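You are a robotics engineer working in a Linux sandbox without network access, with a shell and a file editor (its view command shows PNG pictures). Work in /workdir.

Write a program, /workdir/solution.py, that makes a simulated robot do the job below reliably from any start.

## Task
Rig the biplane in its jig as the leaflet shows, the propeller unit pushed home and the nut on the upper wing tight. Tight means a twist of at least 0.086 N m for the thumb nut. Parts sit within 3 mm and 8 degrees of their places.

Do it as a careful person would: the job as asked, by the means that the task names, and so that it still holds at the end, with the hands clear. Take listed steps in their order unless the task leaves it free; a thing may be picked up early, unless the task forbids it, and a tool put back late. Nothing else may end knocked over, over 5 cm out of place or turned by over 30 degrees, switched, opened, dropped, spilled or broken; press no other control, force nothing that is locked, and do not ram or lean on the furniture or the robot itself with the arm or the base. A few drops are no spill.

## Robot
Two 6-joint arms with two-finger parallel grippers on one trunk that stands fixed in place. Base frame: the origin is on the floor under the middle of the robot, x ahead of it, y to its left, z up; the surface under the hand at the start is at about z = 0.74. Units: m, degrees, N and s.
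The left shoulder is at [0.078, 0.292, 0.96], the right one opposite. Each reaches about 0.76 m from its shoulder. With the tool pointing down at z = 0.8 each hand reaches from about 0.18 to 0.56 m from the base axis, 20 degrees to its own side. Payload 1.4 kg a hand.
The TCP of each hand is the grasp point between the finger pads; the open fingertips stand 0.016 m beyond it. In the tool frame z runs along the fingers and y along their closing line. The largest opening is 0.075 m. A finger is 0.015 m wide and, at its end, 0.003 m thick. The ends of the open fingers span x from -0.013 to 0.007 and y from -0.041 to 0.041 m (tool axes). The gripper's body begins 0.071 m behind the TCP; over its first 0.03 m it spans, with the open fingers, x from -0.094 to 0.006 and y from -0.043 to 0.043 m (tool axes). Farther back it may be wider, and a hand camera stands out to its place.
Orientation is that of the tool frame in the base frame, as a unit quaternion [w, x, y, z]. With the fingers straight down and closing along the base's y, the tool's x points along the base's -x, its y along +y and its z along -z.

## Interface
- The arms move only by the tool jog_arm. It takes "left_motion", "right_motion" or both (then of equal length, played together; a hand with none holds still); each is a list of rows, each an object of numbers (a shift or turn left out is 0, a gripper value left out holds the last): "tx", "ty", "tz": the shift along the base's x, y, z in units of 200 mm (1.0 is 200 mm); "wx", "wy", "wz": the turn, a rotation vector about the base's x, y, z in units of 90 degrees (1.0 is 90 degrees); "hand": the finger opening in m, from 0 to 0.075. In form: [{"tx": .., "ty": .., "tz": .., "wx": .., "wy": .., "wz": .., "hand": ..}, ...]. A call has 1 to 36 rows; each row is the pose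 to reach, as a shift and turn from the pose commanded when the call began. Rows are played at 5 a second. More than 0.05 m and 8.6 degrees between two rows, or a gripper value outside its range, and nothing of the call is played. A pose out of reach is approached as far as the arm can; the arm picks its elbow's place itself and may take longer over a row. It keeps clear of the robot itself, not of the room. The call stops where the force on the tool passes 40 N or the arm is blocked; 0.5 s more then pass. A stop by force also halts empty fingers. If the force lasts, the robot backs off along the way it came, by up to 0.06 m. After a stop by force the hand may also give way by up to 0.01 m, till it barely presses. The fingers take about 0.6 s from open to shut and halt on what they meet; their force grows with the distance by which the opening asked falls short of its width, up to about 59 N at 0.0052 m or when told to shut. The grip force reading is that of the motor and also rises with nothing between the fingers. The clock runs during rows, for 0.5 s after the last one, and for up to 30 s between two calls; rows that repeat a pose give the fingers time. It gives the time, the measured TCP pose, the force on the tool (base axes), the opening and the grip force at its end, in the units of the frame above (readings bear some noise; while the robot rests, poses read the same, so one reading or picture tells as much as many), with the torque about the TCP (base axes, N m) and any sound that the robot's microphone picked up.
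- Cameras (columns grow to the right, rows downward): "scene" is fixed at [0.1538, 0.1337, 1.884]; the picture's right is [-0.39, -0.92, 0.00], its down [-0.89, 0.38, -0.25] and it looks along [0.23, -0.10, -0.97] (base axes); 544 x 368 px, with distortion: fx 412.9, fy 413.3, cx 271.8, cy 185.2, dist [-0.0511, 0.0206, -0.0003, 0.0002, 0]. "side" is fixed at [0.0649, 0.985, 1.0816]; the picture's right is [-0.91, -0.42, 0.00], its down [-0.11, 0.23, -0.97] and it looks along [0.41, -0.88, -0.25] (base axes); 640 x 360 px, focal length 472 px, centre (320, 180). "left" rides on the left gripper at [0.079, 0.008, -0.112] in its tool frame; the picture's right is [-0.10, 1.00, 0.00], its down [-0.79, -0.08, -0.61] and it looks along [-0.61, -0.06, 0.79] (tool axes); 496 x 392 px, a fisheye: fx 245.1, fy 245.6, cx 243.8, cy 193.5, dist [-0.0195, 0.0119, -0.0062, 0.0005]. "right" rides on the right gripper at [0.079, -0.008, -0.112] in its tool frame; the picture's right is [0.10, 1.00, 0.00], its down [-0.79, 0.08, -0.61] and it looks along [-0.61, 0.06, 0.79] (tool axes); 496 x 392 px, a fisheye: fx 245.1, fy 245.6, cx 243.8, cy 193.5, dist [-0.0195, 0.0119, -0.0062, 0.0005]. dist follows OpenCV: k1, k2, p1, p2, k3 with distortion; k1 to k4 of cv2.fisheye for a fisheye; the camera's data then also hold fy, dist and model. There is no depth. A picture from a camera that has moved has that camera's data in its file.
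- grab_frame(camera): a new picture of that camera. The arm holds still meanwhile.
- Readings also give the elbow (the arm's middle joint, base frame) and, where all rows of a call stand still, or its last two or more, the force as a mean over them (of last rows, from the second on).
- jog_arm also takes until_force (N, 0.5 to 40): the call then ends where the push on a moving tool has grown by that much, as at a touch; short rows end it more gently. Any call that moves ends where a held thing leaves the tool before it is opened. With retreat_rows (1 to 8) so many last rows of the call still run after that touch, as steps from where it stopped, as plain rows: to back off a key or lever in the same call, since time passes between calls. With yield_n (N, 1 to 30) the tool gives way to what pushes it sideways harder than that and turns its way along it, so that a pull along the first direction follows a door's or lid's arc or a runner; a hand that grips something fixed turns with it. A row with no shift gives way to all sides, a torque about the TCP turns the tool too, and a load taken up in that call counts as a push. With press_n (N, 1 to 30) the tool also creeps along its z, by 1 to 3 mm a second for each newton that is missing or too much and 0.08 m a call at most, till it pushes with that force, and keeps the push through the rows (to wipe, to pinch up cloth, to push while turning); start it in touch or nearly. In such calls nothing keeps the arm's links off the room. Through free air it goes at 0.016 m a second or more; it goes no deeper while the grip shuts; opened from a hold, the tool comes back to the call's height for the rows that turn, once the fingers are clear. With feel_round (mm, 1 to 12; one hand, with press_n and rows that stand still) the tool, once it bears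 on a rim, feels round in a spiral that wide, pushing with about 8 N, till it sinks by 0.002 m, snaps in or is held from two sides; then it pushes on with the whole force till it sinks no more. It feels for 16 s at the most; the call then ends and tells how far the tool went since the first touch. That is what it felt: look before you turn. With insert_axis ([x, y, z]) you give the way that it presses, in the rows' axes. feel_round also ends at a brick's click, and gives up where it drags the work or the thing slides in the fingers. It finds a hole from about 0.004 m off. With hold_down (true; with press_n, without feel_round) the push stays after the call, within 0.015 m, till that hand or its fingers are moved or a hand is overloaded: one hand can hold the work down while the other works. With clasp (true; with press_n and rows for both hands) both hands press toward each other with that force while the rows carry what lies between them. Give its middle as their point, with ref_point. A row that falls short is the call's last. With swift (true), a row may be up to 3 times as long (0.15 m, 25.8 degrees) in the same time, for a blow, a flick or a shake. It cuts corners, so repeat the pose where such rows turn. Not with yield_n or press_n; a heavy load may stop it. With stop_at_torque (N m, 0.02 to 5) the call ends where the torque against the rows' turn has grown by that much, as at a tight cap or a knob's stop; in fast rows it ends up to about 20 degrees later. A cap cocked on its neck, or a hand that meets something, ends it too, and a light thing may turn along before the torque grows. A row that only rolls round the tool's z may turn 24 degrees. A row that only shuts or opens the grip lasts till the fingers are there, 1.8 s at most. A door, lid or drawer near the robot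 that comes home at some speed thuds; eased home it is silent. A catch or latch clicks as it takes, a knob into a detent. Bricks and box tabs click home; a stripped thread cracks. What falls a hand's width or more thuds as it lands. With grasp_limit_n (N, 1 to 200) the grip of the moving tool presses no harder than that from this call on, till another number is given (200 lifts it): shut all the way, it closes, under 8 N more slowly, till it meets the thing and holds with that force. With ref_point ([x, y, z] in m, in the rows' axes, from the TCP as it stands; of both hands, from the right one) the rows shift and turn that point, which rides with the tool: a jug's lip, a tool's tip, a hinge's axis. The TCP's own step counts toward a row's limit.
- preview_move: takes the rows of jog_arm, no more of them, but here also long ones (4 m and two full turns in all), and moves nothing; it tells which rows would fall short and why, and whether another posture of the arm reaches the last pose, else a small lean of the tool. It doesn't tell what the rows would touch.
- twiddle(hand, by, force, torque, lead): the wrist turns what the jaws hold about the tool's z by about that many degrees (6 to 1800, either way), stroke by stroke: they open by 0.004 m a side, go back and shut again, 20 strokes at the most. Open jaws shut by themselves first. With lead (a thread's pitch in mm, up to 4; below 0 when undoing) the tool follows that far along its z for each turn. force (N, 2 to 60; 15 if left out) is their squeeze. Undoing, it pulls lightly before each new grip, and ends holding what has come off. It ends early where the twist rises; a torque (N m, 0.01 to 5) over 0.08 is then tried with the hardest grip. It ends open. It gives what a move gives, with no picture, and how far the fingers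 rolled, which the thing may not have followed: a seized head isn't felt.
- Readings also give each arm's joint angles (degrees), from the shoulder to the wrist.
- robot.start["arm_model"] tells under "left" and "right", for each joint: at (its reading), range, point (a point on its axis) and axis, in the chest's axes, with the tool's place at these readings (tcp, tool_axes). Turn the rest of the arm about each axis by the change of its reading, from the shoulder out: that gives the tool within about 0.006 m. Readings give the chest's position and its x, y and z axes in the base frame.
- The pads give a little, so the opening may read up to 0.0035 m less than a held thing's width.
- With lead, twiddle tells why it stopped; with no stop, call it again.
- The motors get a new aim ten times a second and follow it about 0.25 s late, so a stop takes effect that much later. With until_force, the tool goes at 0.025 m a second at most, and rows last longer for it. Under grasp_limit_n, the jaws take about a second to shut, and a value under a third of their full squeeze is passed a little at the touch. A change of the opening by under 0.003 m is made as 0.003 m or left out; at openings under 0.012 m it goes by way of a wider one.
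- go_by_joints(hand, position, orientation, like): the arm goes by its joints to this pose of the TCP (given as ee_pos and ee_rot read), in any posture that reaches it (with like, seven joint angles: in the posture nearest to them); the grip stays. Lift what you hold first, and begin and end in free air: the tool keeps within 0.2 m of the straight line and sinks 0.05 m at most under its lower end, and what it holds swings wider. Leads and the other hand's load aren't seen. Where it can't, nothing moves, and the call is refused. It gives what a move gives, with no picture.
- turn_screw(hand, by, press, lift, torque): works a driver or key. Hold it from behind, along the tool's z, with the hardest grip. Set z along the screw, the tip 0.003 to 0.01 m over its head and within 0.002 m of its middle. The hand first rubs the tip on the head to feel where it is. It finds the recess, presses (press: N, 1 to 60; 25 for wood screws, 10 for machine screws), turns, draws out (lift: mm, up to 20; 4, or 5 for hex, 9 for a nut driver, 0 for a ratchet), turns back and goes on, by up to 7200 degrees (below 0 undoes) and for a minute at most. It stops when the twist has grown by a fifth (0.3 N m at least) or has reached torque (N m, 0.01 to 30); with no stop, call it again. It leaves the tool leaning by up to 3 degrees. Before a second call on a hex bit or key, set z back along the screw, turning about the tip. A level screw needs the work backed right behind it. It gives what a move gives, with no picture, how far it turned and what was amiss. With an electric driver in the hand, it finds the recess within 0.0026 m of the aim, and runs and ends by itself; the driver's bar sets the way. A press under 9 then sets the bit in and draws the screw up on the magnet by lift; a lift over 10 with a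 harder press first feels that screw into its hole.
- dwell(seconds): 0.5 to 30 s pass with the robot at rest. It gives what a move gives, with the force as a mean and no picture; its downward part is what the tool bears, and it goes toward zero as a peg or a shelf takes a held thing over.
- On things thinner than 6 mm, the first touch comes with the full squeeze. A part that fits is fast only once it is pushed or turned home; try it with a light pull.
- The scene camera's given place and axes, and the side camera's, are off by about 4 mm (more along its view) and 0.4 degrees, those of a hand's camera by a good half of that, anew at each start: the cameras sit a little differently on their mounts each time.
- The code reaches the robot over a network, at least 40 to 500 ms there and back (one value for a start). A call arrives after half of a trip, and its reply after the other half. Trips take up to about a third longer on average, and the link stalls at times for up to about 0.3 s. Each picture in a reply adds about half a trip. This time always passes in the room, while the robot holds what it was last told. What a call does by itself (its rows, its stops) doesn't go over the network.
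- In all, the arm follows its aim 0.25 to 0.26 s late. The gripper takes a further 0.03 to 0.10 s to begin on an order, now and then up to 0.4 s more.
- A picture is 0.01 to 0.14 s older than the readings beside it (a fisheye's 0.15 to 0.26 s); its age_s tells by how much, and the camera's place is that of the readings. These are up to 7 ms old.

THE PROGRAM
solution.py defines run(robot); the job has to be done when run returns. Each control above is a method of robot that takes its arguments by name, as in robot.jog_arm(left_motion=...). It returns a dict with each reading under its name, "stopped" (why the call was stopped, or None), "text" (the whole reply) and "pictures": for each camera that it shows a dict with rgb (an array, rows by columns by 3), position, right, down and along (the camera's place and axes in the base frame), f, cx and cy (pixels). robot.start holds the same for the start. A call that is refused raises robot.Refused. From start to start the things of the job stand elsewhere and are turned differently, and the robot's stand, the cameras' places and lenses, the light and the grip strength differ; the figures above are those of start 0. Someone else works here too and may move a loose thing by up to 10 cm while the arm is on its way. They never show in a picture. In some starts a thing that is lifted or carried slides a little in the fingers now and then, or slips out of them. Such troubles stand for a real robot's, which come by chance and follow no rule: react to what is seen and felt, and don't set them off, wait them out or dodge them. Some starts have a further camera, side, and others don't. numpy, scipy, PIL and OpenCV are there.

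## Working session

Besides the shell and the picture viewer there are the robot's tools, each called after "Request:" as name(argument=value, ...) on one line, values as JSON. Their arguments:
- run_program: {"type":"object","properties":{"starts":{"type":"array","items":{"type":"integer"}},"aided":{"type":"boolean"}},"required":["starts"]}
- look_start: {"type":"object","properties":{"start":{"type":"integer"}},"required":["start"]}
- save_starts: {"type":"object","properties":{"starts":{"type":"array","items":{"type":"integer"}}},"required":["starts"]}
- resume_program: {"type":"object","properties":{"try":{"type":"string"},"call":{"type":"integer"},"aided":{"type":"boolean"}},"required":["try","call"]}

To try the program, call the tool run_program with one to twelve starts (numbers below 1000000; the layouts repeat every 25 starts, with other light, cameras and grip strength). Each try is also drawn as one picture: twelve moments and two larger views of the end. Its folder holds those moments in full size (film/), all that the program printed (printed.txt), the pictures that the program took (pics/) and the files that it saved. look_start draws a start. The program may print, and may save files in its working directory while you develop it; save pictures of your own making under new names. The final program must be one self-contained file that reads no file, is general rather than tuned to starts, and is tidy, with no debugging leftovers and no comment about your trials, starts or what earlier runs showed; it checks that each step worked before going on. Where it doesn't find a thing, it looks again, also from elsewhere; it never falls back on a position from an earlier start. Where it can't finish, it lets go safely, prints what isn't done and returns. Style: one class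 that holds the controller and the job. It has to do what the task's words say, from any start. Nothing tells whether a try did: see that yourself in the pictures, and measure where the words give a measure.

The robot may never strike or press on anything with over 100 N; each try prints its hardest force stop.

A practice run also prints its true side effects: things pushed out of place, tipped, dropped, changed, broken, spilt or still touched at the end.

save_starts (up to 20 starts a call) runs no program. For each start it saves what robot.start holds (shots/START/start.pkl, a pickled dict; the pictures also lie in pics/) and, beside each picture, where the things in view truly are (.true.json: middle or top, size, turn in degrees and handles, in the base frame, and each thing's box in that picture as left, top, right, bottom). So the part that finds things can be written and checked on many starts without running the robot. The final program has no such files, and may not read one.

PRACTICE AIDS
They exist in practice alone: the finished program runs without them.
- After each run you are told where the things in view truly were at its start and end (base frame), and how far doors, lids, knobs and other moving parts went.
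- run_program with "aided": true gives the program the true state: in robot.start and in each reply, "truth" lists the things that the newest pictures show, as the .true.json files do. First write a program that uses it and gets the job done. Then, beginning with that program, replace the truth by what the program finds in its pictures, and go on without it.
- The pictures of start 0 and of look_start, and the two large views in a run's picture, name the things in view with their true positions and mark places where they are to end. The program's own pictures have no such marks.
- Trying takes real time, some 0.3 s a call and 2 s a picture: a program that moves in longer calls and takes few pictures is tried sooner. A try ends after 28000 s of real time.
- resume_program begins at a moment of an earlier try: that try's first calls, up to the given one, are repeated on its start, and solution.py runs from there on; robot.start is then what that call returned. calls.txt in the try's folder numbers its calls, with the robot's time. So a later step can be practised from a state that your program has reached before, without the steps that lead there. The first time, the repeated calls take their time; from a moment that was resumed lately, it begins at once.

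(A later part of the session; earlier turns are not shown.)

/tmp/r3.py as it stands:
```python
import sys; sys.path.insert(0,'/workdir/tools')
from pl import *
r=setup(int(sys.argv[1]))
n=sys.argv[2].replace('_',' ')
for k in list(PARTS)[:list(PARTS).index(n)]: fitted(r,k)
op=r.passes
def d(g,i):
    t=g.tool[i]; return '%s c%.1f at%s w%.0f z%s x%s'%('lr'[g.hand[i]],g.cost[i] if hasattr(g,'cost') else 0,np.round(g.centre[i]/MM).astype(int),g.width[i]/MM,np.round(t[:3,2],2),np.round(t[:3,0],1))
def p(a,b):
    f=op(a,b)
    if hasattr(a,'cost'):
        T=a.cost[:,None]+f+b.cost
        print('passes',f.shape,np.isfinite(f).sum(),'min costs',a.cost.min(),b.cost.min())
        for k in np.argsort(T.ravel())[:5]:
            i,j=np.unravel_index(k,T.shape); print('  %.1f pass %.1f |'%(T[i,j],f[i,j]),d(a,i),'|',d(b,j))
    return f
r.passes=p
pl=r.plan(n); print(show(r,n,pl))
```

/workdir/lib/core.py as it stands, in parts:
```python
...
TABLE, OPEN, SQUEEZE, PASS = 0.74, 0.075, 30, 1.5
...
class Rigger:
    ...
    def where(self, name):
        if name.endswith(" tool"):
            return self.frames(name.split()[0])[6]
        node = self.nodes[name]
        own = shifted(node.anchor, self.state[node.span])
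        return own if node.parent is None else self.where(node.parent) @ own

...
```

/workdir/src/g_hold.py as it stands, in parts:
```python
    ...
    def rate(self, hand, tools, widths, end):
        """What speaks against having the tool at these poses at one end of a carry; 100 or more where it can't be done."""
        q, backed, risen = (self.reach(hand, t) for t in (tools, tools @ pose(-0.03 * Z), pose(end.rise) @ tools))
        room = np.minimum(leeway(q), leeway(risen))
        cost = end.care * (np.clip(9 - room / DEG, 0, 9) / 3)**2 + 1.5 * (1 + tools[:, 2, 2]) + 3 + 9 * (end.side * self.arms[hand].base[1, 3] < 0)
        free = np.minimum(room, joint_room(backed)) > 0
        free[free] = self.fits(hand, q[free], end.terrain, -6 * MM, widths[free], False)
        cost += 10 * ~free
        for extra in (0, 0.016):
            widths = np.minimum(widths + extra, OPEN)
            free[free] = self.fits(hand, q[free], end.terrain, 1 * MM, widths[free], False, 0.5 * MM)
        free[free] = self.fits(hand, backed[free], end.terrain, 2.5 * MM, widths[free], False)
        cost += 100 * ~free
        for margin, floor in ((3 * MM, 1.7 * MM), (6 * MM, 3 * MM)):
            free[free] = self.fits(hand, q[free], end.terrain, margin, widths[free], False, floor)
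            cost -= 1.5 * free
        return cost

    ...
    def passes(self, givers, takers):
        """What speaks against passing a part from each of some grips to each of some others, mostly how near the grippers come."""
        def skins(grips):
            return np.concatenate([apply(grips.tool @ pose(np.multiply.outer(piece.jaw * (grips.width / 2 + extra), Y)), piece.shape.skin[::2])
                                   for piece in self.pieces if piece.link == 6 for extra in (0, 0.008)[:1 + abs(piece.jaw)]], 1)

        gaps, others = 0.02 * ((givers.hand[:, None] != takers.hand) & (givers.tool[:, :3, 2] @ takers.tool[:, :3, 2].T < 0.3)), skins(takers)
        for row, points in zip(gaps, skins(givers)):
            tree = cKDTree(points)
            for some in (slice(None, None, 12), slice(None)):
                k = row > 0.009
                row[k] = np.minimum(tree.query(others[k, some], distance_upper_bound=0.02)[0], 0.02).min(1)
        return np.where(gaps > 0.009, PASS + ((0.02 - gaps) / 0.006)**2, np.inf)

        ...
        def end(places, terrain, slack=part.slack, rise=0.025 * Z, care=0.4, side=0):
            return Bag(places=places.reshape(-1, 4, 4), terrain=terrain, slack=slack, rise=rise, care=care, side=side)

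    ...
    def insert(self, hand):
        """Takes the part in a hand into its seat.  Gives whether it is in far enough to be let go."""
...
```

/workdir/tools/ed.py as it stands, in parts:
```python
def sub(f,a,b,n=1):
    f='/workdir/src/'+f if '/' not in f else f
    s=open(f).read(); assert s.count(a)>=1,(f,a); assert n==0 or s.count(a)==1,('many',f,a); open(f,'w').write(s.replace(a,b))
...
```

```bash
cd /workdir; export OMP_NUM_THREADS=1 OPENBLAS_NUM_THREADS=1; cat > /tmp/e.py <<'E'
import sys; sys.path.insert(0,'/workdir/tools')
from ed import *
sub('src/g_hold.py','k = row > 0.009','k = row > 0.005')
sub('src/g_hold.py','np.where(gaps > 0.009, PASS + ((0.02 - gaps) / 0.006)**2, np.inf)','np.where(gaps > 0.005, PASS + ((0.02 - gaps) / 0.008)**2, np.inf)')
sub('src/g_hold.py','+ 9 * (end.side','+ 20 * (end.side')
E
python3 /tmp/e.py; python3 build.py; python3 /tmp/r3.py 6 left_strut; cat tools/ed.py; grep -n "def touches" -A10 src/*.py; grep -n "^def build" -A40 src/b_models.py | head -70
```

```text
passes (120, 40) 14 min costs 0.01157674992791809 0.05689841604678217
  5.4 pass 3.9 | r c0.7 at[ 0  0 23] w3 z[0.98 0.   0.18] x[ 0.2  0.  -1. ] | l c0.7 at[-1  0 52] w3 z[-0.19 -0.   -0.98] x[ 1.   0.  -0.2]
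  5.5 pass 3.2 | r c0.7 at[ 2  0 29] w3 z[-0.99 -0.    0.15] x[-0.1 -0.  -1. ] | l c1.6 at[-3  0 55] w3 z[ 0.45  0.   -0.89] x[-0.9  0.  -0.5]
  5.5 pass 3.8 | r c0.7 at[ 0  0 23] w3 z[0.98 0.   0.18] x[ 0.2  0.  -1. ] | l c1.0 at[ 2  0 50] w3 z[-0.26 -0.   -0.97] x[ 1.   0.  -0.3]
  5.7 pass 4.7 | r c0.7 at[ 0  0 23] w3 z[0.98 0.   0.18] x[ 0.2  0.  -1. ] | l c0.3 at[-1  0 51] w3 z[-0.36 -0.   -0.93] x[ 0.9  0.  -0.4]
  5.7 pass 3.6 | r c0.5 at[-1  0 31] w3 z[-1.    0.   -0.09] x[-0.1  0.   1. ] | l c1.6 at[-3  0 55] w3 z[ 0.45  0.   -0.89] x[-0.9  0.  -0.5]
passes (65, 280) 93 min costs 0.1683471746574779 0.05689841604678217
  14.7 pass 4.8 | r c3.9 at[-2  0 54] w3 z[ 0.87  0.   -0.5 ] x[-0.5  0.  -0.9] | l c6.0 at[ 0 -1 35] w12 z[-0.    0.85 -0.53] x[-0.   0.5  0.8]
  inf pass inf | r c3.1 at[ 2  0 32] w3 z[ 0.87  0.   -0.48] x[-0.5  0.  -0.9] | r cinf at[ 1  0 46] w3 z[-0.93 -0.   -0.36] x[ 0.4  0.  -0.9]
  inf pass inf | r c3.1 at[ 2  0 32] w3 z[ 0.87  0.   -0.48] x[-0.5  0.  -0.9] | l cinf at[ 1  0 22] w3 z[-0.9   0.    0.43] x[0.4 0.  0.9]
  inf pass inf | r c3.1 at[ 2  0 32] w3 z[ 0.87  0.   -0.48] x[-0.5  0.  -0.9] | r cinf at[-2  0 54] w3 z[-0.34  0.   -0.94] x[-0.9  0.   0.3]
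  inf pass inf | r c3.1 at[ 2  0 32] w3 z[ 0.87  0.   -0.48] x[-0.5  0.  -0.9] | l cinf at[ 0  0 44] w3 z[-0.96 -0.    0.27] x[-0.3 -0.  -1. ]
lef r>HAND 15 L60
def sub(f,a,b,n=1):
    f='/workdir/src/'+f if '/' not in f else f
    s=open(f).read(); assert s.count(a)>=1,(f,a); assert n==0 or s.count(a)==1,('many',f,a); open(f,'w').write(s.replace(a,b))
def cut(f,a,b,new):
    """replace from the start of a up to (not including) b"""
    f='/workdir/src/'+f if '/' not in f else f
    s=open(f).read(); i=s.index(a); j=len(s) if b is None else s.index(b,i+1); open(f,'w').write(s[:i]+new+s[j:])
src/b_models.py:263:def touches(shape, points, margin):
src/b_models.py-264-    """Which points lie within a margin of a model."""
src/b_models.py-265-    flat, found = points.reshape(-1, 3), np.zeros(points.size // 3, bool)
src/b_models.py-266-    near = np.flatnonzero(((flat > shape.corners.min(0) - margin) & (flat < shape.corners.max(0) + margin)).all(1))
src/b_models.py-267-    for solid in shape.solids:
src/b_models.py-268-        if not solid.flat:
src/b_models.py-269-            found[near] |= (flat[near] @ shape.normals[solid.faces].T < shape.offsets[solid.faces] + margin).all(1)
src/b_models.py-270-    return found.reshape(points.shape[:-1])
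223:def build(solids, spacing=None):
224-    """Faces, edges and, given a spacing, skin points of a model."""
225-    shape = Bag(solids=[], paints=[], spacing=spacing and spacing * MM)
226-    corners, planes, edges, flat, skin = [], [], [], [], []
227-    for points, paint, side, axis in solids:
228-        points, own = points * MM, []
229-        for plane in ConvexHull(points).equations:
230-            if not any(plane[:3] @ other[:3] > 0.99999 for other in own):
231-                own.append(plane)
232-        own = np.array(own)
233-        on = np.abs(points @ own[:, :3].T + own[:, 3]) < 2e-6
234-        for a, b in itertools.combinations(range(len(own)), 2):
235-            shared = np.flatnonzero(on[:, a] & on[:, b])
236-            if len(shared) > 1:
237-                along = points[shared] @ np.cross(own[a, :3], own[b, :3])
238-                i, j = shared[along.argmin()], shared[along.argmax()]
239-                if norm(points[i] - points[j]) > 0.4 * MM:
240-                    edges.append((len(corners) + i, len(corners) + j, len(planes) + a, len(planes) + b))
241-        shape.paints += [side if side in PAINTS and abs(plane[axis]) < 0.9 else paint for plane in own]
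242-        shape.solids.append(Bag(faces=slice(len(planes), len(planes) + len(own)), points=points, flat=side == "flat"))
243-        flat += [side == "flat"] * len(own)
244-        corners += list(points)
245-        planes += list(own)
246-        if spacing and side != "flat":
247-            skin += [(point, paint) for point in skin_of(points, shape.spacing)]
248-    shape.corners, shape.edges, planes = np.array(corners), np.array(edges), np.array(planes)
249-    shape.normals, shape.offsets = planes[:, :3], -planes[:, 3]
250-    shape.colours = np.array([PAINTS[paint] for paint in shape.paints], float)
251-    first, second = shape.edges[:, 2:].T
252-    shape.sharp = ((shape.normals[first] * shape.normals[second]).sum(1) < 0.8) & ~np.array(flat)[first]
253-    shape.centres = np.array([(s.points.min(0) + s.points.max(0)) / 2 for s in shape.solids])
254-    shape.radii = np.array([norm(s.points - c).max() for s, c in zip(shape.solids, shape.centres)])
255-    shape.middle = (shape.corners.min(0) + shape.corners.max(0)) / 2
256-    shape.radius = norm(shape.corners - shape.middle).max()
257-    shape.skin, shape.skin_paints = np.array([point for point, _ in skin]), np.array([paint for _, paint in skin])
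258-    return shape
259-
260-
261-
262-
263-def touches(shape, points, margin):
```

```bash
cd /workdir; sed -n 55,143p src/b_models.py; grep -n "JOINT_LOW\b.*=\|JOINT_HIGH.*=" src/*.py; grep -n "def height_map" -A32 src/*.py | cut -d- -f3- 
```

```text
def jig():
    plate, top, post, thick, wide, notch, ears = 8.6, 44.8, 80, 3, 16, 58.4, 63.5
    solids = [box(-68, 135.7, -110, 110, 0, plate, "mdf"),
              box(post - thick, post + thick, -wide, wide, plate, notch, "mdf", "burnt", 0)]
    for k in BOTH:
        solids += [box(-24, 24, k * 50, k * 60, plate, top, "mdf", "burnt", 1),
                   rod(-12, k * 55, 1.8, top, 52.6, "steel"),
                   prism([(k * 5.9, notch), (k * wide, notch), (k * wide, ears), (k * 10.3, ears)], post - thick, post + thick, "mdf", "burnt", 0)]
        solids += [mark(ring(0, 26.8, 9.1, 14), k * y, "burnt", 1) for y in (50, 60)]
        solids += [mark(ring(x, k * 100, 3.6, 8), plate, "steel") for x in (-58, 126)]
    return solids


def rack():
    x0, x1, plate = -32.8, 201.3, 4.9
    return [box(x0, x1, -69.8, 69.8, 0, plate, "grey")] + [box(x0, x1, k * 32, k * 40, plate, 14.7, "grey") for k in BOTH]


def stand():
    plate, x0, x1, wide, top = 4.7, -26.8, -18.8, 22, 43.6
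    solids = [box(-90.8, 79.1, -46, 46, 0, plate, "grey"), box(x0, x1, -wide, wide, plate, top, "grey"),
              box(54.1, 60, -16, 16, plate, 58.4, "grey")]
    for k in BOTH:
        solids += [box(x0, x1, k * 13.9, k * wide, top, 50.6, "grey"), mark(ring(-10.9, k * 32.1, 3.2, 8), plate, "steel")]
    return solids


def tray():
    plate = 5
    return [box(-154.8, 44.7, -67.7, 67.7, 0, plate, "grey"), box(-15, 15, -56, 56, plate, 15.5, "grey"),
            box(-133.8, -115.8, -8.8, 8.8, plate, 19.6, "grey"), box(-113.8, -104, -4.8, 4.8, plate, 24.7, "grey")]


def leaflet():
    return [prism([(x + k, z) for x, z in ((-68, 0), (15, 290)) for k in (0, 3)], -211, 211, "paper", None, 1)]


def wing(paint):
    return prism(mirrored([(-26, 128), (-20, 137), (-6, 140), (14, 138), (26, 130)]), 0, 4, paint)


def lower_wing():
    top, middle, span, long, inner, socket, slot, wide = 4, -2, 96, 11.5, 8.2, 11, 2, 5
    solids = [wing("red")]
    for k in BOTH:
        solids += [box(-22, 22, k * 14.7, k * 17.1, top, 8.8, "burnt"), mark(oblong(-12, k * 55, 2.2, 2.2), top, "hole")]
        for j in BOTH:
            solids += [box(middle - long, middle + long, k * span + j * slot, k * span + j * wide, top, socket, "burnt"),
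                       box(middle + j * inner, middle + j * long, k * span - slot, k * span + slot, top, socket, "birch", "burnt")]
    return solids


def upper_wing():
    top = 4
    solids = [wing("cream")]
    for k in BOTH:
        solids += [mark(oblong(k * 9, 0, 2.2, 2.2), top, "hole"), mark(oblong(2, k * 96, 8.4, 1.9), top, "hole"),
                   mark([(-24, k * 48.5), (-24, k * 59.8), (24.3, k * 79.5), (24.3, k * 68)], top, "red")]
    return solids


def tailplane():
    top = 3
    return [prism(mirrored([(-19, 16.3), (-12.2, 46), (-2.2, 54), (11.8, 54), (19, 46)]), 0, top, "red"),
            mark(oblong(0, 0, 6.4, 1.6), top, "hole")] + [mark(oblong(k * 13, 0, 1.6, 1.6), top, "hole") for k in BOTH]


def fuselage():
    nose, kink, waist, boom, end, wide, slim, top, belly, deck, under = -57.9, -42.5, 38, 72.3, 135, 13, 7.7, 28, -4.9, 24.4, 10.2
    notch, lip, tail, axle, low, track = 26.2, 27.8, 116, -44, -23, 32
    sides = [[(nose, 0), (waist, 0), (waist, top), (kink, top), (nose, 25.9)],
             [(nose, 0), (nose, -3.2), (kink, belly), (-lip, belly), (-notch, -3), (-notch, 0)],
             [(notch, 0), (notch, -3), (lip, belly), (waist, belly), (waist, 0)]]
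    solids = [prism(outline, -wide, wide, "blue", None, 1) for outline in sides]
    solids += [hull([(x, k * w, z) for x, w, *levels in ((waist, wide, belly, top), (boom, slim, under, deck)) for k in BOTH for z in levels], "blue"),
               box(boom, end, -slim, slim, under, deck, "blue"),
               rod(-13, 0, 1.9, top, 62.8, "steel"),
               hull([(x, y, z) for r, z in ((2.1, top), (2.1, 54.3), (0.7, 56.8)) for x, y in ring(5, 0, r, 8)], "birch"),
               mark(ring(29, 0, 7.5, 14), top, "grey"), mark(oblong(tail, 0, 6.4, 1.7), deck, "hole"),
               mark(oblong(0, 13, 7.2, 6.5), nose, "hole", 0),
               prism([(116.5, under), (123.5, under), (132.7, -1.2), (128.5, -1.2)], -1.5, 1.5, "walnut", None, 1)]
    for k in BOTH:
        solids += [rod(tail + k * 13, 0, 1.5, deck, 28.4, "birch", n=6), mark(oblong(-9.3, 12, 46.5, 2.1), k * wide, "cream", 1),
                   rod(axle, low, 14, k * (track - 2), k * (track + 2), "black", 1, 14),
                   mark(ring(axle, low, 8.3, 12), k * (track + 2.3), "cream", 1),
                   prism([(k * 6.5, belly), (k * 13, belly), (k * (track - 2), low + 0.5), (k * (track - 2), low - 5)], axle - 4, axle + 4, "walnut", None, 0)]
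    return solids


src/a_geometry.py:124:JOINT_LOW = np.array([-110, -70, -57, -85, -78, -115]) * DEG
src/a_geometry.py:125:JOINT_HIGH = np.array([110, 110, 78, 85, 78, 115]) * DEG
src/c_vision.py:211:def height_map(bodies):
    """The highest point over each square millimetre of the room."""
    heights = np.zeros(MAP_CELLS, np.float32)
    for shape, place in bodies:
        normals = shape.normals @ place[:3, :3].T
        offsets = shape.offsets + normals @ place[:3, 3]
        for solid in shape.solids:
            if solid.flat:
                continue
            points = apply(place, solid.points)
            cells = (points[:, :2] - MAP_ORIGIN) / MM
            low, high = np.clip([np.floor(cells.min(0)), np.ceil(cells.max(0)) + 1], 0, MAP_CELLS).astype(int)
            if (high <= low).any():
                continue
            x, y = (np.float32(MAP_ORIGIN[k] + MM * np.arange(low[k], high[k])) for k in (0, 1))
            top = np.full(high - low, points[:, 2].max(), np.float32)
            for normal, offset in zip(normals[solid.faces], offsets[solid.faces]):
                if 0.15 < normal[2] < 0.99999:
                    top = np.minimum(top, (offset - normal[0] * x[:, None] - normal[1] * y) / normal[2])
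            inside = np.zeros(high - low, np.uint8)
            cv2.fillConvexPoly(inside, cv2.convexHull(np.rint(16 * (cells - low)[:, ::-1]).astype(np.int32)), 1, shift=4)
            patch = heights[low[0]:high[0], low[1]:high[1]]
            patch[:] = np.maximum(patch, top * inside)
    return {0: (heights, 1)}


def height_at(terrain, points, radius=0.0):
    """The highest point within about a radius of each of the points."""
    radius = int(round(1.25**np.round(np.log(radius / MM) / np.log(1.25)))) if radius >= 0.5 * MM else 0
    if radius not in terrain:
        heights, cell = terrain[0]
        while cell * 6 <= radius and cell < 16:
            heights, cell = np.maximum(heights[::2], heights[1::2]), cell * 2
```

```bash
cd /workdir; cat tools/lg.sh; for s in 200 215; do echo == $s; grep -n "MARK\|TROUBLE" runs/043_start$s/log.txt | cut -c1-70 | sed -n 12,26p; done
```

```text
#!/bin/bash
# lg.sh run [from] [to] : log without looks and nudges
f=$(ls -d /workdir/runs/$1* | head -1)/log.txt
awk -v a=${2:-0} -v b=${3:-999999} '{ if (match($0,/^\[[0-9]+\]/)) n=substr($0,2,RLENGTH-2)+0; if (n>=a && n<=b) print }' $f | grep -v -e "${V:-look \|nudge\|swing lead}" | cut -c1-${W:-180}
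== 200
228:[262] MARK inserted tailplane clock 548.1 cpu 90 16:40:46
232:[267] MARK fitted tailplane clock 554.5 cpu 91 16:40:52
253:[297] MARK ready fin clock 634.1 cpu 101 16:42:03
286:[325] MARK entered fin clock 657.9 cpu 105 16:42:42
287:[327] TROUBLE the fin didn't go in
288:[327] MARK trouble clock 662.9 cpu 105 16:42:45
304:[348] MARK ready fin clock 733.1 cpu 112 16:43:51
327:[369] MARK entered fin clock 751.9 cpu 116 16:44:20
331:[372] MARK inserted fin clock 754.9 cpu 116 16:44:26
335:[377] MARK fitted fin clock 761.9 cpu 117 16:44:32
349:[400] MARK ready propeller clock 819.2 cpu 125 16:45:25
388:[430] MARK entered propeller clock 849.1 cpu 132 16:46:18
389:[430] MARK inserted propeller clock 849.1 cpu 132 16:46:18
403:[451] MARK fitted propeller clock 899.0 cpu 134 16:46:51
418:[472] MARK ready pylon clock 948.5 cpu 141 16:47:44
== 215
221:[232] MARK inserted tailplane clock 520.1 cpu 80 16:40:21
225:[237] MARK fitted tailplane clock 527.6 cpu 80 16:40:32
247:[268] MARK ready fin clock 614.6 cpu 90 16:41:51
279:[293] MARK entered fin clock 646.1 cpu 93 16:42:40
280:[295] TROUBLE the fin didn't go in
281:[295] MARK trouble clock 652.2 cpu 93 16:42:44
298:[315] MARK ready fin clock 721.6 cpu 100 16:43:58
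331:[342] MARK entered fin clock 748.0 cpu 104 16:44:41
332:[344] TROUBLE the fin didn't go in
333:[344] MARK trouble clock 754.1 cpu 104 16:44:46
353:[366] TROUBLE the fin couldn't be gripped
354:[366] MARK trouble clock 844.0 cpu 119 16:46:16
363:[378] TROUBLE the fin couldn't be gripped
364:[378] MARK trouble clock 903.8 cpu 127 16:46:58
373:[390] TROUBLE the fin couldn't be gripped
```

```bash
cd /workdir; V="look \|nudge" tools/lg.sh 043_start215 258 345 | grep -v "miss [0-9.]* gaps" | cut -c1-170; V="look \|nudge" tools/lg.sh 043_start200 290 327 | grep -v "miss [0-9.]* gaps"| cut -c1-170
```

```text
[261] guard 20 [0.75 1.36 1.52] [2.   7.06 8.49]
[262] travel left False [-54.    27.5   42.36 -24.55  43.58  59.42] 2.4s
[265] settle left True [ 0.32 -0.88  1.22 -0.04 -0.47 -0.2 ] in 1
[268] settle left True [ 0.69  0.09  0.75  0.05 -0.25  0.09] in 2
[268] guarding at [16.07  0.03 28.  ] lean [-69.7  -27.04   0.  ] [-0.69 -0.09 -0.75 -0.05  0.25 -0.09]
[268] MARK ready fin clock 614.6 cpu 90 16:41:51
[271]   swing lead 2.43 [ 0.08  0.12  0.11 -0.09  0.09  0.07] sunk 1.81
[272]   swing lead 2.73 [ 0.07  0.45  0.19 -0.09  0.08  0.07] sunk 5.87
[273]   swing lead 3.03 [ 0.03  0.92  0.24 -0.16  0.1   0.06] sunk 10.96
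[283]   swing lead 2.44 [ 0.    0.16  0.07 -0.12  0.02  0.02] sunk 1.90
[284]   swing lead 2.74 [-0.04  0.59  0.17 -0.12  0.02  0.02] sunk 7.06
[285]   swing lead 3.04 [-0.05  0.71  0.26 -0.26  0.02  0.03] sunk 8.60
[286]   swing lead 3.34 [-0.02  0.82  0.07 -0.16  0.02  0.04] sunk 8.69
[289] refit fuselage 0.26 -> 0.61 [-0.06 -0.34  1.88  0.12  1.38  0.13]
[289] reseat fuselage 0.61 0.61 [-0.31 -0.26  2.5  -0.09 -0.23  0.32]
[289]     swung gaps [-1.07  0.5  13.48 -1.07  0.47 13.64] rot [-0.77 -0.79 -0.15] doubt 0.71
[292] refit fuselage 0.32 -> 0.56 [-0.64  0.79  1.35 -0.35  0.77 -0.57]
[292] reseat fuselage 0.56 0.56 [-1.06  0.87  4.24 -0.74 -0.06  0.84]
[293] reseat fuselage 0.60 0.61 [-0.27  0.73  3.22  0.02 -0.1   0.24]
[293]     shaken gaps [-1.52 -1.05  9.95 -1.52 -0.93 10.15] rot [-1.52 -0.96  0.58] doubt 0.69
[293] MARK entered fin clock 646.1 cpu 93 16:42:40
[295] TROUBLE the fin didn't go in
[295] MARK trouble clock 652.2 cpu 93 16:42:44
[300] reseat fuselage 0.56 0.62 [-0.08  0.69  0.67 -0.02 -0.12  0.11]
[303]     confirm tailplane gaps [ 0.04 -0.5  -0.13  0.03 -0.12 -0.26] rot [0.05 0.28 0.84] doubt 0.29
[303]     confirm fuselage gaps [ 0.14  0.88 -0.11  0.13 -0.01 -0.1 ] rot [-0.12 -0.01 -0.61] doubt 0.40
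[303]     confirm lower wing gaps [-0.46  0.01  0.34 -0.48  0.01  0.28] rot [-0.03  0.15  0.01] doubt 0.25
[308] guard 12 [1.34 1.58 1.75] [ 7.68  9.65 11.02]
[312] settle left True [-0.16 -1.04  1.45 -0.12 -0.33 -0.23] in 1
[315] settle left True [-0.01 -0.51 -0.19  0.26 -0.23  0.32] in 2
[315] guarding at [17.46  2.74 28.  ] lean [-67.38 -34.92   0.  ] [ 0.01  0.51  0.19 -0.26  0.23 -0.32]
[315] MARK ready fin clock 721.6 cpu 100 16:43:58
[318]   swing lead 2.38 [-0.    0.13  0.03 -0.1   0.08 -0.09] sunk 1.44
[319]   swing lead 2.68 [-0.07  0.57  0.09 -0.1   0.14 -0.09] sunk 6.42
[326]   swing lead 2.38 [-0.    0.05  0.27 -0.11  0.07  0.09] sunk 2.11
[333]   swing lead 2.38 [-0.08  0.13  0.06 -0.05  0.11  0.07] sunk 1.77
[337]   swing lead 2.38 [ 0.04  0.16  0.04 -0.07  0.    0.08] sunk 1.77
[338]   swing lead 2.68 [ 0.    0.54  0.19 -0.13  0.    0.09] sunk 6.54
[339]   swing lead 2.98 [ 0.03  1.08  0.28 -0.2   0.02  0.07] sunk 12.71
[342] refit fuselage 0.27 -> 0.59 [-0.29 -0.02  2.07  0.21  1.45 -0.03]
[342] reseat fuselage 0.59 0.59 [-0.27  0.35  2.77 -0.02 -0.61  0.31]
[342]     swung gaps [-0.76 -0.83 10.15 -0.76 -0.78 10.32] rot [-0.63 -0.8   0.22] doubt 0.64
[342] MARK entered fin clock 748.0 cpu 104 16:44:41
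[344] TROUBLE the fin didn't go in
[344] MARK trouble clock 754.1 cpu 104 16:44:46
[290] guard 10 [1.37 1.47 1.51] [7.43 8.37 8.79]
[295] settle left True [-0.61  0.36  1.33 -0.11 -0.25 -0.06] in 1
[297] settle left True [-0.66  0.64  0.4  -0.07  0.38  0.02] in 1
[297] guarding at [18.91  2.63 28.  ] lean [-68.78 -20.02   0.  ] [ 0.66 -0.64 -0.4   0.07 -0.38 -0.02]
[297] MARK ready fin clock 634.1 cpu 101 16:42:03
[300]   swing lead 2.34 [ 0.01  0.61 -0.09  0.12  0.08 -0.11] sunk 6.62
[307]   swing lead 2.35 [0.02 0.12 0.02 0.01 0.02 0.03] sunk 1.60
[308]   swing lead 2.65 [-0.    0.4  -0.    0.01  0.02  0.01] sunk 4.47
[318]   swing lead 2.35 [-0.01  0.16  0.01 -0.02  0.06 -0.02] sunk 1.86
[319]   swing lead 2.65 [ 0.01  0.44  0.11 -0.1  -0.01 -0.03] sunk 5.42
[320]   swing lead 2.95 [-0.    0.63  0.09 -0.03  0.01 -0.03] sunk 7.54
[321]   swing lead 3.25 [ 0.    0.65  0.13 -0.09 -0.   -0.03] sunk 7.94
[322]   swing lead 3.55 [-0.03  1.14 -0.08 -0.1  -0.03 -0.02] sunk 11.87
[325] refit fuselage 0.19 -> 0.58 [-0.34 -0.03  2.51  0.24  1.74 -0.07]
[325] reseat fuselage 0.58 0.58 [-0.46 -0.34  3.21 -0.18 -0.27  0.44]
[325]     swung gaps [-0.78 -0.14  9.81 -0.78 -0.31  9.95] rot [-0.09 -0.71 -0.79] doubt 0.71
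[325] MARK entered fin clock 657.9 cpu 105 16:42:42
[327] TROUBLE the fin didn't go in
[327] MARK trouble clock 662.9 cpu 105 16:42:45
```

```bash
cd /workdir; python3 tools/ins.py 04 fin | cut -c1-230; grep -n "STIFFNESS\b.*=" src/*.py
```

```text
fin         t30 603 r50 G 6m(0.9) w12.7 S-1.1 =-1.6 
fin         103 301 r59  8m(0.5) w16.0 S7.5 l9.7 l11.9 l12.6 l12.4 !!the fin didn't go in
fin         103 369 r59 G 9m(0.5) w7.4 l-0.7 =-0.7 
fin         104 344 r18 G 7m(0.6) w9.5 l-1.4 =-0.6 
fin         105 293 r49 G 2m(0.9) w8.8 l-1.6 S-0.9 l-0.5 =-1.2 
fin         107 524 r21 G 8m(0.5) w10.5 S-0.5 =-0.6 
fin         111 274 r29 G 5m(0.7) w13.0 S6.3 l-0.7 =-0.3 
fin         114 283 r38 G 4m(0.9) w9.7 l-0.5 =-0.4 
fin         122 477 r32 G 5m(0.6) w9.4 l0.6 =-0.0 
fin         123 309 r27 G 7m(0.5) w8.4 l-0.0 =-1.0 
fin         124 317 r59  7m(0.5) w9.4 l9.5 l9.6 l9.6 l9.3 !!the fin didn't go in
fin         124 384 r59 G 8m(0.5) w6.3 l-0.7 =-0.9 
fin         200 297 r58 G 6m(0.6) w9.9 !!the fin didn't go in
fin         200 348 r58 G 4m(0.5) w9.2 l-0.4 =-0.8 
fin         201 280 r28 G 5m(0.5) w13.7 S1.3 l0.0 =-0.2 
fin         208 327 r41 G 5m(0.5) w9.9 l0.2 =-0.0 
fin         209 353 r41 G 11m(0.4) w9.8 l1.9 S-0.2 =0.0 
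fin         210 321 r41 G 12m(0.6) w13.7 S10.6 6m(0.6) w3.6 l1.4 l4.2 S0.7 l2.5 =-0.0 
fin         215 268 r48 G 4m(0.6) w13.6 S10.1 !!the fin didn't go in
fin         215 315 r48 G 6m(0.5) w10.2 !!the fin didn't go in
fin         217 362 r38 G 7m(0.5) w11.5 S2.8 l3.2 S-1.0 =-1.6 
fin         219 275 r39 G 6m(0.6) w9.6 l7.5 S-0.2 =0.1 
fin         220 377 r28 G 5m(0.4) w10.8 S3.4 l2.7 S-0.7 =-0.1 
src/a_geometry.py:127:STIFFNESS = np.array([80, 80, 80, 10, 10, 10.0])
```

```bash
cd /workdir; grep -n "def " src/e_sense.py | tr '\n' ';' | cut -c1-2500; echo; sed -n '/def resting/,$p' src/e_sense.py | head -5; sed -n '/def search/,$p' src/e_sense.py
```

```text
4:    def __init__(self, robot):;30:    def add_states(self, sigmas):;37:    def learn(self, before, rows, misses, weights):;44:    def add_node(self, name, parent, anchor, sigmas):;47:    def put(self, name, place, sigmas, parent=None):;56:    def loosen(self, name, sigmas):;63:    def forget(self, name):;67:    def held(self):;70:    def holder(self, name):;73:    def riders(self, *names):;78:    def flex(self, hand, q):;83:    def frames(self, hand, q=None):;87:    def reach(self, hand, tools):;92:    def where(self, name):;99:    def slopes(self, name):;114:    def middle(self, name):;117:    def doubt(self, name, reference="jig", covariance=None):;124:    def read_pose(reply, hand):;127:    def note(self, reply):;137:    def friction(self, hand, q):;142:    def assume(self, hand, q):;154:    def jolt(self, hand, size):;161:    def arm_bodies(self, hand):;165:    def bodies(self):;170:    def edges_of(self, camera, names, spacing):;175:    def edge_rows(self, camera, edges):;187:    def edge_noise(self, camera, edges, sigma=0.5):;190:    def shoot(self, camera):;206:    def render(self, shot, stride, name=None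):;221:    def balance(self, shot):;228:    def fit(self, shot, names, least=0.3):;268:    def find_fingers(self, shot):;285:    def look(self, camera):;311:    def refit(self, shot, name):;322:    def reseat(self, shot, name):;331:    def sees(shot, name):;335:    def belie(self, shots, name):;339:    def evidence(self, shot, name):;350:    def search(self, shot, name, near=None):;366:        def rest(places):;371:        def merit(places):;400:    def try_pose(self, shot, name, place, evidence, tilt):;

    def search(self, shot, name, near=None):
        """Looks for a loose part in a picture, anywhere on the bench or near a point, in all the ways that it can lie.
        Gives whether it was found."""
        shape, part, eye = self.shapes[name], PARTS[name], self.where(shot.camera)
        believed = [self.where(name)] if self.sees(shot, name) else []
        evidence, behind = self.evidence(shot, name)
        spots = apply(eye, rays_of(shot.lens, behind.pixel + 0.5) * behind.depth[:, None])
        odds = np.maximum(cv2.blur(evidence[part.paint], (2, 2)).ravel() - 0.8, 0)**2
        odds *= (norm(np.maximum(np.abs(spots - self.middle("bench")) - np.ptp(self.shapes["bench"].corners, axis=0) / 2, 0)) < 0.12)
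        if near is not None:
            odds *= norm(spots - near) < shape.radius + 0.06
        if odds.sum() < 4 and not believed:
            return False
        terrain, some = self.terrain(), self.rng.permutation(len(shape.skin))[:120]
        points, paints = shape.skin[some], shape.skin_paints[some]

        def rest(places):
            world = apply(places, points)
            places[:, 2, 3] += (np.maximum(height_at(terrain, world), TABLE) - world[..., 2]).max(1)
            return places

        def merit(places):
            pixels = np.rint(project(shot.lens, apply(inverse(eye) @ places, points)) / 2 - 0.25).astype(int)
            u, v = np.clip(pixels, 0, np.array(behind.grid[::-1]) - 1).transpose(2, 0, 1)
            return sum(evidence[paint][v[:, paints == paint], u[:, paints == paint]].sum(1) for paint in set(paints))

        choices = [self.try_pose(shot, name, place, evidence, 2) for place in believed]
        for up, tilt in itertools.product(part.ups, (0, 5)) if odds.sum() >= 4 else ():
            n = 2500
            places = turned(Z, self.rng.uniform(0, 2 * np.pi, n)) @ upright(up)
            spot, anchor = spots[self.rng.choice(len(odds), n, p=odds / odds.sum())], self.rng.choice(points[paints == part.paint], n)
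            ray = eye[:3, 3] - spot
            for _ in range(2):
                held = (places @ np.c_[anchor, np.ones(n)][..., None])[:, :3, 0]
                lift = np.clip(held[:, 2] - spot[:, 2], 0, 0.08) / ray[:, 2]
                places[:, :3, 3] += spot + lift[:, None] * ray - held
                places = rest(places)
            for size in (1, 0.6, 0.35, 0.2):
                elite = places[np.argsort(-merit(places))[:30]]
                steps = self.rng.normal(size=(360, 6)) * six((5, 5, 0), (tilt, tilt, 12)) * size
                centred = shifted(np.repeat(elite, 12, 0) @ pose(shape.middle), steps) @ pose(-shape.middle)
                places = np.concatenate([elite, rest(centred)])
            choices.append(self.try_pose(shot, name, places[merit(places).argmax()], evidence, 1 + 0.6 * tilt))
        best = max(choices, key=lambda choice: choice.merit)
        self.forget(name)
        if best.merit > 0:
            self.put(name, best.place, six(1, 2))
            self.covariance[self.nodes[name].span, self.nodes[name].span] += best.covariance
        return best.merit > 0

    def try_pose(self, shot, name, place, evidence, tilt):
        """Fits a part from a guessed pose, leaving the beliefs about all else as they are, and rates it.
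        Upright poses count for more, and so do those that are given less leave to tilt."""
        span, coarse = self.nodes[name].span, max(1, norm(place[:3, 3] - self.where(shot.camera)[:3, 3]) / 0.5)
        self.put(name, place, six((3 * coarse, 3 * coarse, 0.4 * tilt), (tilt, tilt, 6)))
        state, covariance = self.state.copy(), self.covariance.copy()
        quality = self.fit(shot, [name], 0) or 0
        hit = self.render(shot, 1, name)
        own = (hit.body == self.present.index(name)) & in_picture(shot.lens, hit.pixel)
        paints, (u, v) = np.array(self.shapes[name].paints)[hit.face[own]], hit.pixel[own].T // 2
        total = sum(evidence[paint][v[paints == paint], u[paints == paint]].sum() for paint in set(paints))
        odds = (1 if place[2, 2] > 0.8 else 0.8) * (1 - 0.04 * tilt)
        choice = Bag(place=self.where(name), covariance=self.covariance[span, span], merit=(total - 0.4 * own.sum()) * hit.area * quality * odds)
        self.state, self.covariance = state, covariance
        return choice
```

```bash
cd /workdir; grep -n "MARK\|TROUBLE\|STOP" runs/043_start208/log.txt | cut -c1-90 | sed -n 18,40p
```

```text
329:[376] MARK ready propeller clock 740.2 cpu 113 16:44:13
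396:[426] MARK entered propeller clock 797.0 cpu 123 16:45:50
397:[426] MARK inserted propeller clock 797.0 cpu 123 16:45:50
421:[461] STOP jog_arm stopped in row 31 (left hand): the force on the tool passed its lim
423:[463] STOP jog_arm out of reach
425:[465] STOP jog_arm out of reach
427:[467] STOP jog_arm out of reach
431:[469] STOP jog_arm out of reach
439:[471] MARK fitted propeller clock 900.6 cpu 136 16:47:14
456:[488] TROUBLE there is no way to the seat of the pylon
457:[488] MARK trouble clock 953.0 cpu 145 16:48:00
464:[498] TROUBLE there is no way to the seat of the pylon
465:[498] MARK trouble clock 989.2 cpu 149 16:48:39
499:[543] MARK ready pylon clock 1117.6 cpu 165 16:50:56
534:[574] MARK entered pylon clock 1147.5 cpu 171 16:51:38
538:[577] MARK inserted pylon clock 1151.6 cpu 171 16:51:46
542:[581] MARK fitted pylon clock 1156.9 cpu 172 16:51:51
558:[604] MARK ready left strut clock 1212.9 cpu 178 16:52:39
680:[691] TROUBLE the left strut didn't go in
681:[691] MARK trouble clock 1307.0 cpu 203 16:55:17
773:[810] TROUBLE the lower wing couldn't be gripped
774:[810] MARK trouble clock 1621.3 cpu 230 17:01:55
821:[891] TROUBLE the lower wing couldn't be gripped
```

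```bash
cd /workdir; V="nudge" tools/lg.sh 043_start208 426 500 | cut -c1-190; sed -n '/def put(/,/def held/p;/def look(/,/def evidence/p' src/e_sense.py
```

```text
[426] reseat fuselage 0.69 0.68 [ 0.34 -0.22  3.42  0.67 -0.35  0.04]
[426] look left q 0.62 jig 72/0.59 LW 96/0.36 fin 19/0.78 UW 35/0.57 fus 167/0.68 tai 14/0.77 pro 27/0.61
[426]     shaken gaps [-4.56 -0.36 -0.4  -4.49 -0.36 -0.28] rot [ 0.6  -3.6  -0.36] doubt 0.69
[426] MARK entered propeller clock 797.0 cpu 123 16:45:50
[426] MARK inserted propeller clock 797.0 cpu 123 16:45:50
[429] reseat fuselage 0.41 0.50 [-0.21 -0.24  0.62 -0.15  0.04  0.01]
[429] refit propeller 0.09 -> 0.61 [ 0.37  0.05 -6.04 -1.31 -5.85 -0.36]
[429] look right q 0.61 jig 86/0.52 LW 98/0.52 fin 7/0.74 LS 17/0.65 RS 17/0.54 UW 62/0.68 fus 77/0.50 pyl 20/0.54 tai 25/0.67 pro 75/0.61
[430] look left q 0.63 jig 81/0.60 LW 126/0.43 fin 16/0.80 UW 35/0.57 fus 166/0.67 pro 49/0.67 tai 15/0.69
[430]     confirm propeller gaps [-4.15 -0.27 -0.55 -4.13 -0.27 -0.58] rot [-0.14 -6.68 -0.05] doubt 0.65
[434] press left 2 [ 0.05 -0.01  0.  ] [-51.21  39.91   3.36  38.47  12.65  43.16]
[435] look left q 0.54 jig 82/0.50 LW 119/0.45 fin 9/0.80 fus 163/0.62 pro 88/0.46 tai 38/0.55
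[436] settle left True [-0.44 -0.08 -0.78  0.12 -0.06  0.17] in 1
[437] look left q 0.55 jig 87/0.53 LW 123/0.45 fin 11/0.70 fus 174/0.64 pro 80/0.53 tai 39/0.51
[440] settle left True [-0.28 -0.14 -0.14  1.32 -0.24 -0.47] in 3
[448] look left q 0.59 jig 88/0.48 LW 124/0.51 fin 16/0.70 LS 16/0.67 RS 15/0.61 fus 112/0.56 pyl 22/0.45 nut 13/0.54 tai 32/0.74 pro 98/0.35
[450] look left q 0.57 jig 68/0.42 LW 97/0.48 fin 10/0.68 LS 17/0.59 RS 18/0.55 fus 85/0.43 pyl 4/0.80 tai 32/0.74 pro 78/0.30
[450] search propeller left False
[450] inspect propeller False
[450]     pressed gaps [-78.73   6.3  -50.38 -81.24 -17.39 -51.41] rot [-173.82   18.21    3.89] doubt 6.36
[452] press left 2 [0.09 0.01 0.  ] [-43.93  27.31  40.73  -1.05 -22.83  50.97]
[453] look left q 0.44 jig 36/0.33 LW 20/0.30 LS 9/0.52 RS 4/0.33 fus 107/0.37 pyl 11/0.76 nut 8/0.42
[454] settle left True [-0.96 -0.01 -0.49  0.09  0.2   0.  ] in 1
[456] look left q 0.45 jig 35/0.37 LW 20/0.41 LS 11/0.50 RS 4/0.27 fus 115/0.40 pyl 12/0.63 nut 9/0.35
[458] settle left True [ 0.23 -0.33 -0.36 -0.24 -0.19 -0.02] in 2
[461] STOP jog_arm stopped in row 31 (left hand): the force on the tool passed its limit at 53 N (the readings are from after the stop); the commanded pose is now the measured one
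[462] REFUSED go_by_joints it found no way there; nothing moved
[463] STOP jog_arm out of reach
[464] REFUSED go_by_joints it found no way there; nothing moved
[465] STOP jog_arm out of reach
[466] REFUSED go_by_joints it found no way there; nothing moved
[467] STOP jog_arm out of reach
[468] REFUSED go_by_joints it found no way there; nothing moved
[468] travel left False [ 25. -25.  30.  80.   0.   0.] 1.1s
[468] travel left False [-45.45  29.95   7.54  24.13   4.86  35.61] 1.0s
[469] STOP jog_arm out of reach
[470] travel left False [-43.64  17.87  26.25  27.96  -9.43  75.25] 0.5s
[470] travel left False [-45.31  38.22 -15.05  53.93  23.04 -33.16] 1.1s
[470] travel left False [-27.59  49.2  -26.29  76.68 -12.27 -77.72] 1.0s
[470] travel left False [ 25. -25.  30.  80.   0.   0.] 0.9s
[470] travel left False [ 25. -25.  30.  80.   0.   0.] 1.0s
[471] look scene q 0.76 jig 42/0.68 LW 37/0.66 fin 3/0.78 LS 9/0.76 RS 9/0.78 UW 42/0.85 fus 34/0.53 nut 7/0.59 tai 14/0.86 pro 13/0.59
[471] inspect propeller True [-58.    -0.06  61.8    0.03  -0.11  -0.27] doubt 2.5
[471] MARK fitted propeller clock 900.6 cpu 136 16:47:14
[471] travel left False [ 25. -25.  30.  80.   0.   0.] 1.2s
[471] travel left False [ 25. -25.  30.  80.   0.   0.] 1.0s
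[471] travel left False [ 25. -25.  30.  80.   0.   0.] 1.1s
[471] travel left False [-53.12  63.4  -49.8   56.44   4.68 -54.84] 1.1s
[473] look left q 0.74 jig 17/0.87 LW 21/0.86 LS 16/0.82 RS 16/0.49 pyl 27/0.54 nut 14/0.45 pro 24/0.65
[473] inspect pylon True [-123.42 -183.7     0.13  -81.91   -0.14   -0.06] doubt 0.3
[473] plan pylon right  1.5 lean 9 15 at [ 8.27  0.   15.47] 1.4s
[479] look right q 0.61 jig 86/0.49 LW 66/0.32 fin 15/0.69 fus 55/0.66 pyl 31/0.76 tai 23/0.59
[480] settle right True [ 1.69 -0.37  0.25  0.15 -0.2   0.07] in 1
[481] look right q 0.60 jig 81/0.54 LW 67/0.30 fin 12/0.66 fus 55/0.64 pyl 34/0.71 tai 21/0.52
[484] settle right True [ 0.44 -0.43  0.89  0.17  0.24 -0.02] in 3
[485] look right q 0.58 jig 69/0.52 LW 71/0.34 fin 5/0.45 fus 52/0.65 pyl 34/0.61 tai 18/0.40
[488] look right q 0.59 jig 87/0.52 LW 71/0.33 fin 15/0.70 fus 58/0.64 tai 24/0.55 pyl 22/0.57
[488] take pylon True width 11.4 force 31.3 off plan [ 0.06 -1.75  0.6   6.42  1.82  0.12]
[488] TROUBLE there is no way to the seat of the pylon
[488] MARK trouble clock 953.0 cpu 145 16:48:00
[493] look left q 0.61 jig 89/0.51 LW 110/0.40 fin 16/0.67 LS 6/0.83 RS 7/0.77 UW 54/0.61 fus 157/0.68 nut 5/0.67 tai 32/0.67 pro 39/0.78
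[498] look right q 0.68 jig 117/0.60 LW 113/0.54 fin 12/0.70 LS 15/0.84 RS 15/0.75 UW 39/0.69 fus 110/0.63 tai 16/0.69 pro 51/0.62 pyl 21/0.63
[498]     confirm propeller gaps [-0.56  0.16 -0.9  -0.56  0.16 -0.91] rot [-0.05 -2.89  0.04] doubt 0.52
[498]     confirm fin gaps [ 0.22 -0.33 -0.44  0.22 -0.34 -0.56] rot [-0.41  0.58 -0.07] doubt 0.32
[498]     confirm fuselage gaps [ 0.41  0.16 -0.06  0.42  0.02 -0.11] rot [-0.03  0.04 -0.1 ] doubt 0.28
[498]     confirm lower wing gaps [ 0.35 -0.39  0.16  0.26 -0.39  0.09] rot [-0.04  0.01  0.04] doubt 0.26
[498] TROUBLE there is no way to the seat of the pylon
[498] MARK trouble clock 989.2 cpu 149 16:48:39
    def put(self, name, place, sigmas, parent=None):
        """Starts anew with the belief that a thing is at a pose, lying still or riding with a parent."""
        node = self.nodes[name]
        node.parent, node.anchor = parent, place if parent is None else inverse(self.where(parent)) @ place
        self.state[node.span], self.covariance[node.span], self.covariance[:, node.span] = 0, 0, 0
        self.loosen(name, sigmas)
        if name not in self.present:
            self.present.append(name)

    def loosen(self, name, sigmas):
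        """Allows for a thing having shifted and turned about its middle, or about the pads that hold it."""
        node = self.nodes[name]
        middle = node.anchor[:3, :3] @ self.shapes[name].middle if name in self.shapes else np.zeros(3)
        root = lever(node.anchor[:3, 3] - PAD if name in self.held() else -middle) * sigmas
        self.covariance[node.span, node.span] += root @ root.T

    def forget(self, name):
        if name in self.present:
            self.present.remove(name)

    def held(self):
    def look(self, camera):
        """Takes a picture and learns from all the things that it shows."""
        shot = self.shoot(camera)
        self.balance(shot)
        parts = [name for name in self.present if name in PARTS]
        for name in parts:
            self.loosen(name, six(0.04, 0.03))
        doubts = {name: self.doubt(name) for name in self.present if name != "jig"}
        steady = ["jig"] + [name for name in doubts if doubts[name] < 1.5 * MM and name not in self.held() + ["leaflet"]]
        shot.quality = self.fit(shot, steady, 0.35)
        if shot.quality is not None and shot.quality < 0.35 and camera in HANDS:
            self.jolt(camera, 3)
            shot.quality = self.fit(shot, steady)
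        self.balance(shot)
        for name in sorted(doubts, key=lambda name: name in PARTS):
            if name not in steady:
                self.fit(shot, [name], 0.4)
        for name in parts:
            if name in shot.seen and shot.seen[name].count > 8:
                if shot.seen[name].fit < 0.35 or name in self.held():
                    self.refit(shot, name)
                if name in self.fitted and name != "nut" and not self.is_home(name, 0.5 * MM):
                    self.reseat(shot, name)
        self.unsure |= {name for name in parts if name in shot.seen and shot.seen[name].count > 12 and shot.seen[name].fit < 0.2}
        return shot

    def refit(self, shot, name):
        """Tries whether a part fits a picture clearly better if it is taken to have moved."""
        covariance, seen = self.covariance.copy(), shot.seen[name]
        least = max(1.25 * seen.fit, 0.55 if name in self.fitted and name not in PLANE else 0.38)
        sigmas = six((0.7, 0.3, 0.7), (1, 2, 1)) if name in self.held() else six(0.7, 1.5)
        for size in (1, 4.5)[:1 + (seen.fit < 0.35)]:
            self.loosen(name, size * sigmas)
            if (self.fit(shot, [name], least) or 0) >= least:
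                return
        self.covariance, shot.seen[name] = covariance, seen

    def reseat(self, shot, name):
        """Takes a part to be in its seat if that fits a picture as well as the present belief."""
        state, covariance, node, seen = self.state.copy(), self.covariance.copy(), Bag(**vars(self.nodes[name])), shot.seen[name]
        self.put(name, self.seat_of(name), six(0.4, 0.8), SEATS[name].on)
        if self.fit(shot, [name], 0) is None or shot.seen[name].fit < max(0.95 * seen.fit, 0.3):
            self.state, self.covariance, self.nodes[name], shot.seen[name] = state, covariance, node, seen
        log("reseat", name, "%.2f %.2f" % (seen.fit, shot.seen[name].fit), self.gaps(name).ravel() / MM)

    @staticmethod
    def sees(shot, name):
        """Whether a picture bears out that a thing is where it is believed to be."""
        return name in shot.seen and shot.seen[name].count > 5 and shot.seen[name].fit > 0.3

    def belie(self, shots, name):
        """Whether pictures that ought to show a thing do not."""
        return sum(shot.seen[name].count for shot in shots if name in shot.seen) > 20 and not any(self.sees(shot, name) for shot in shots)

    def evidence(self, shot, name):
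```

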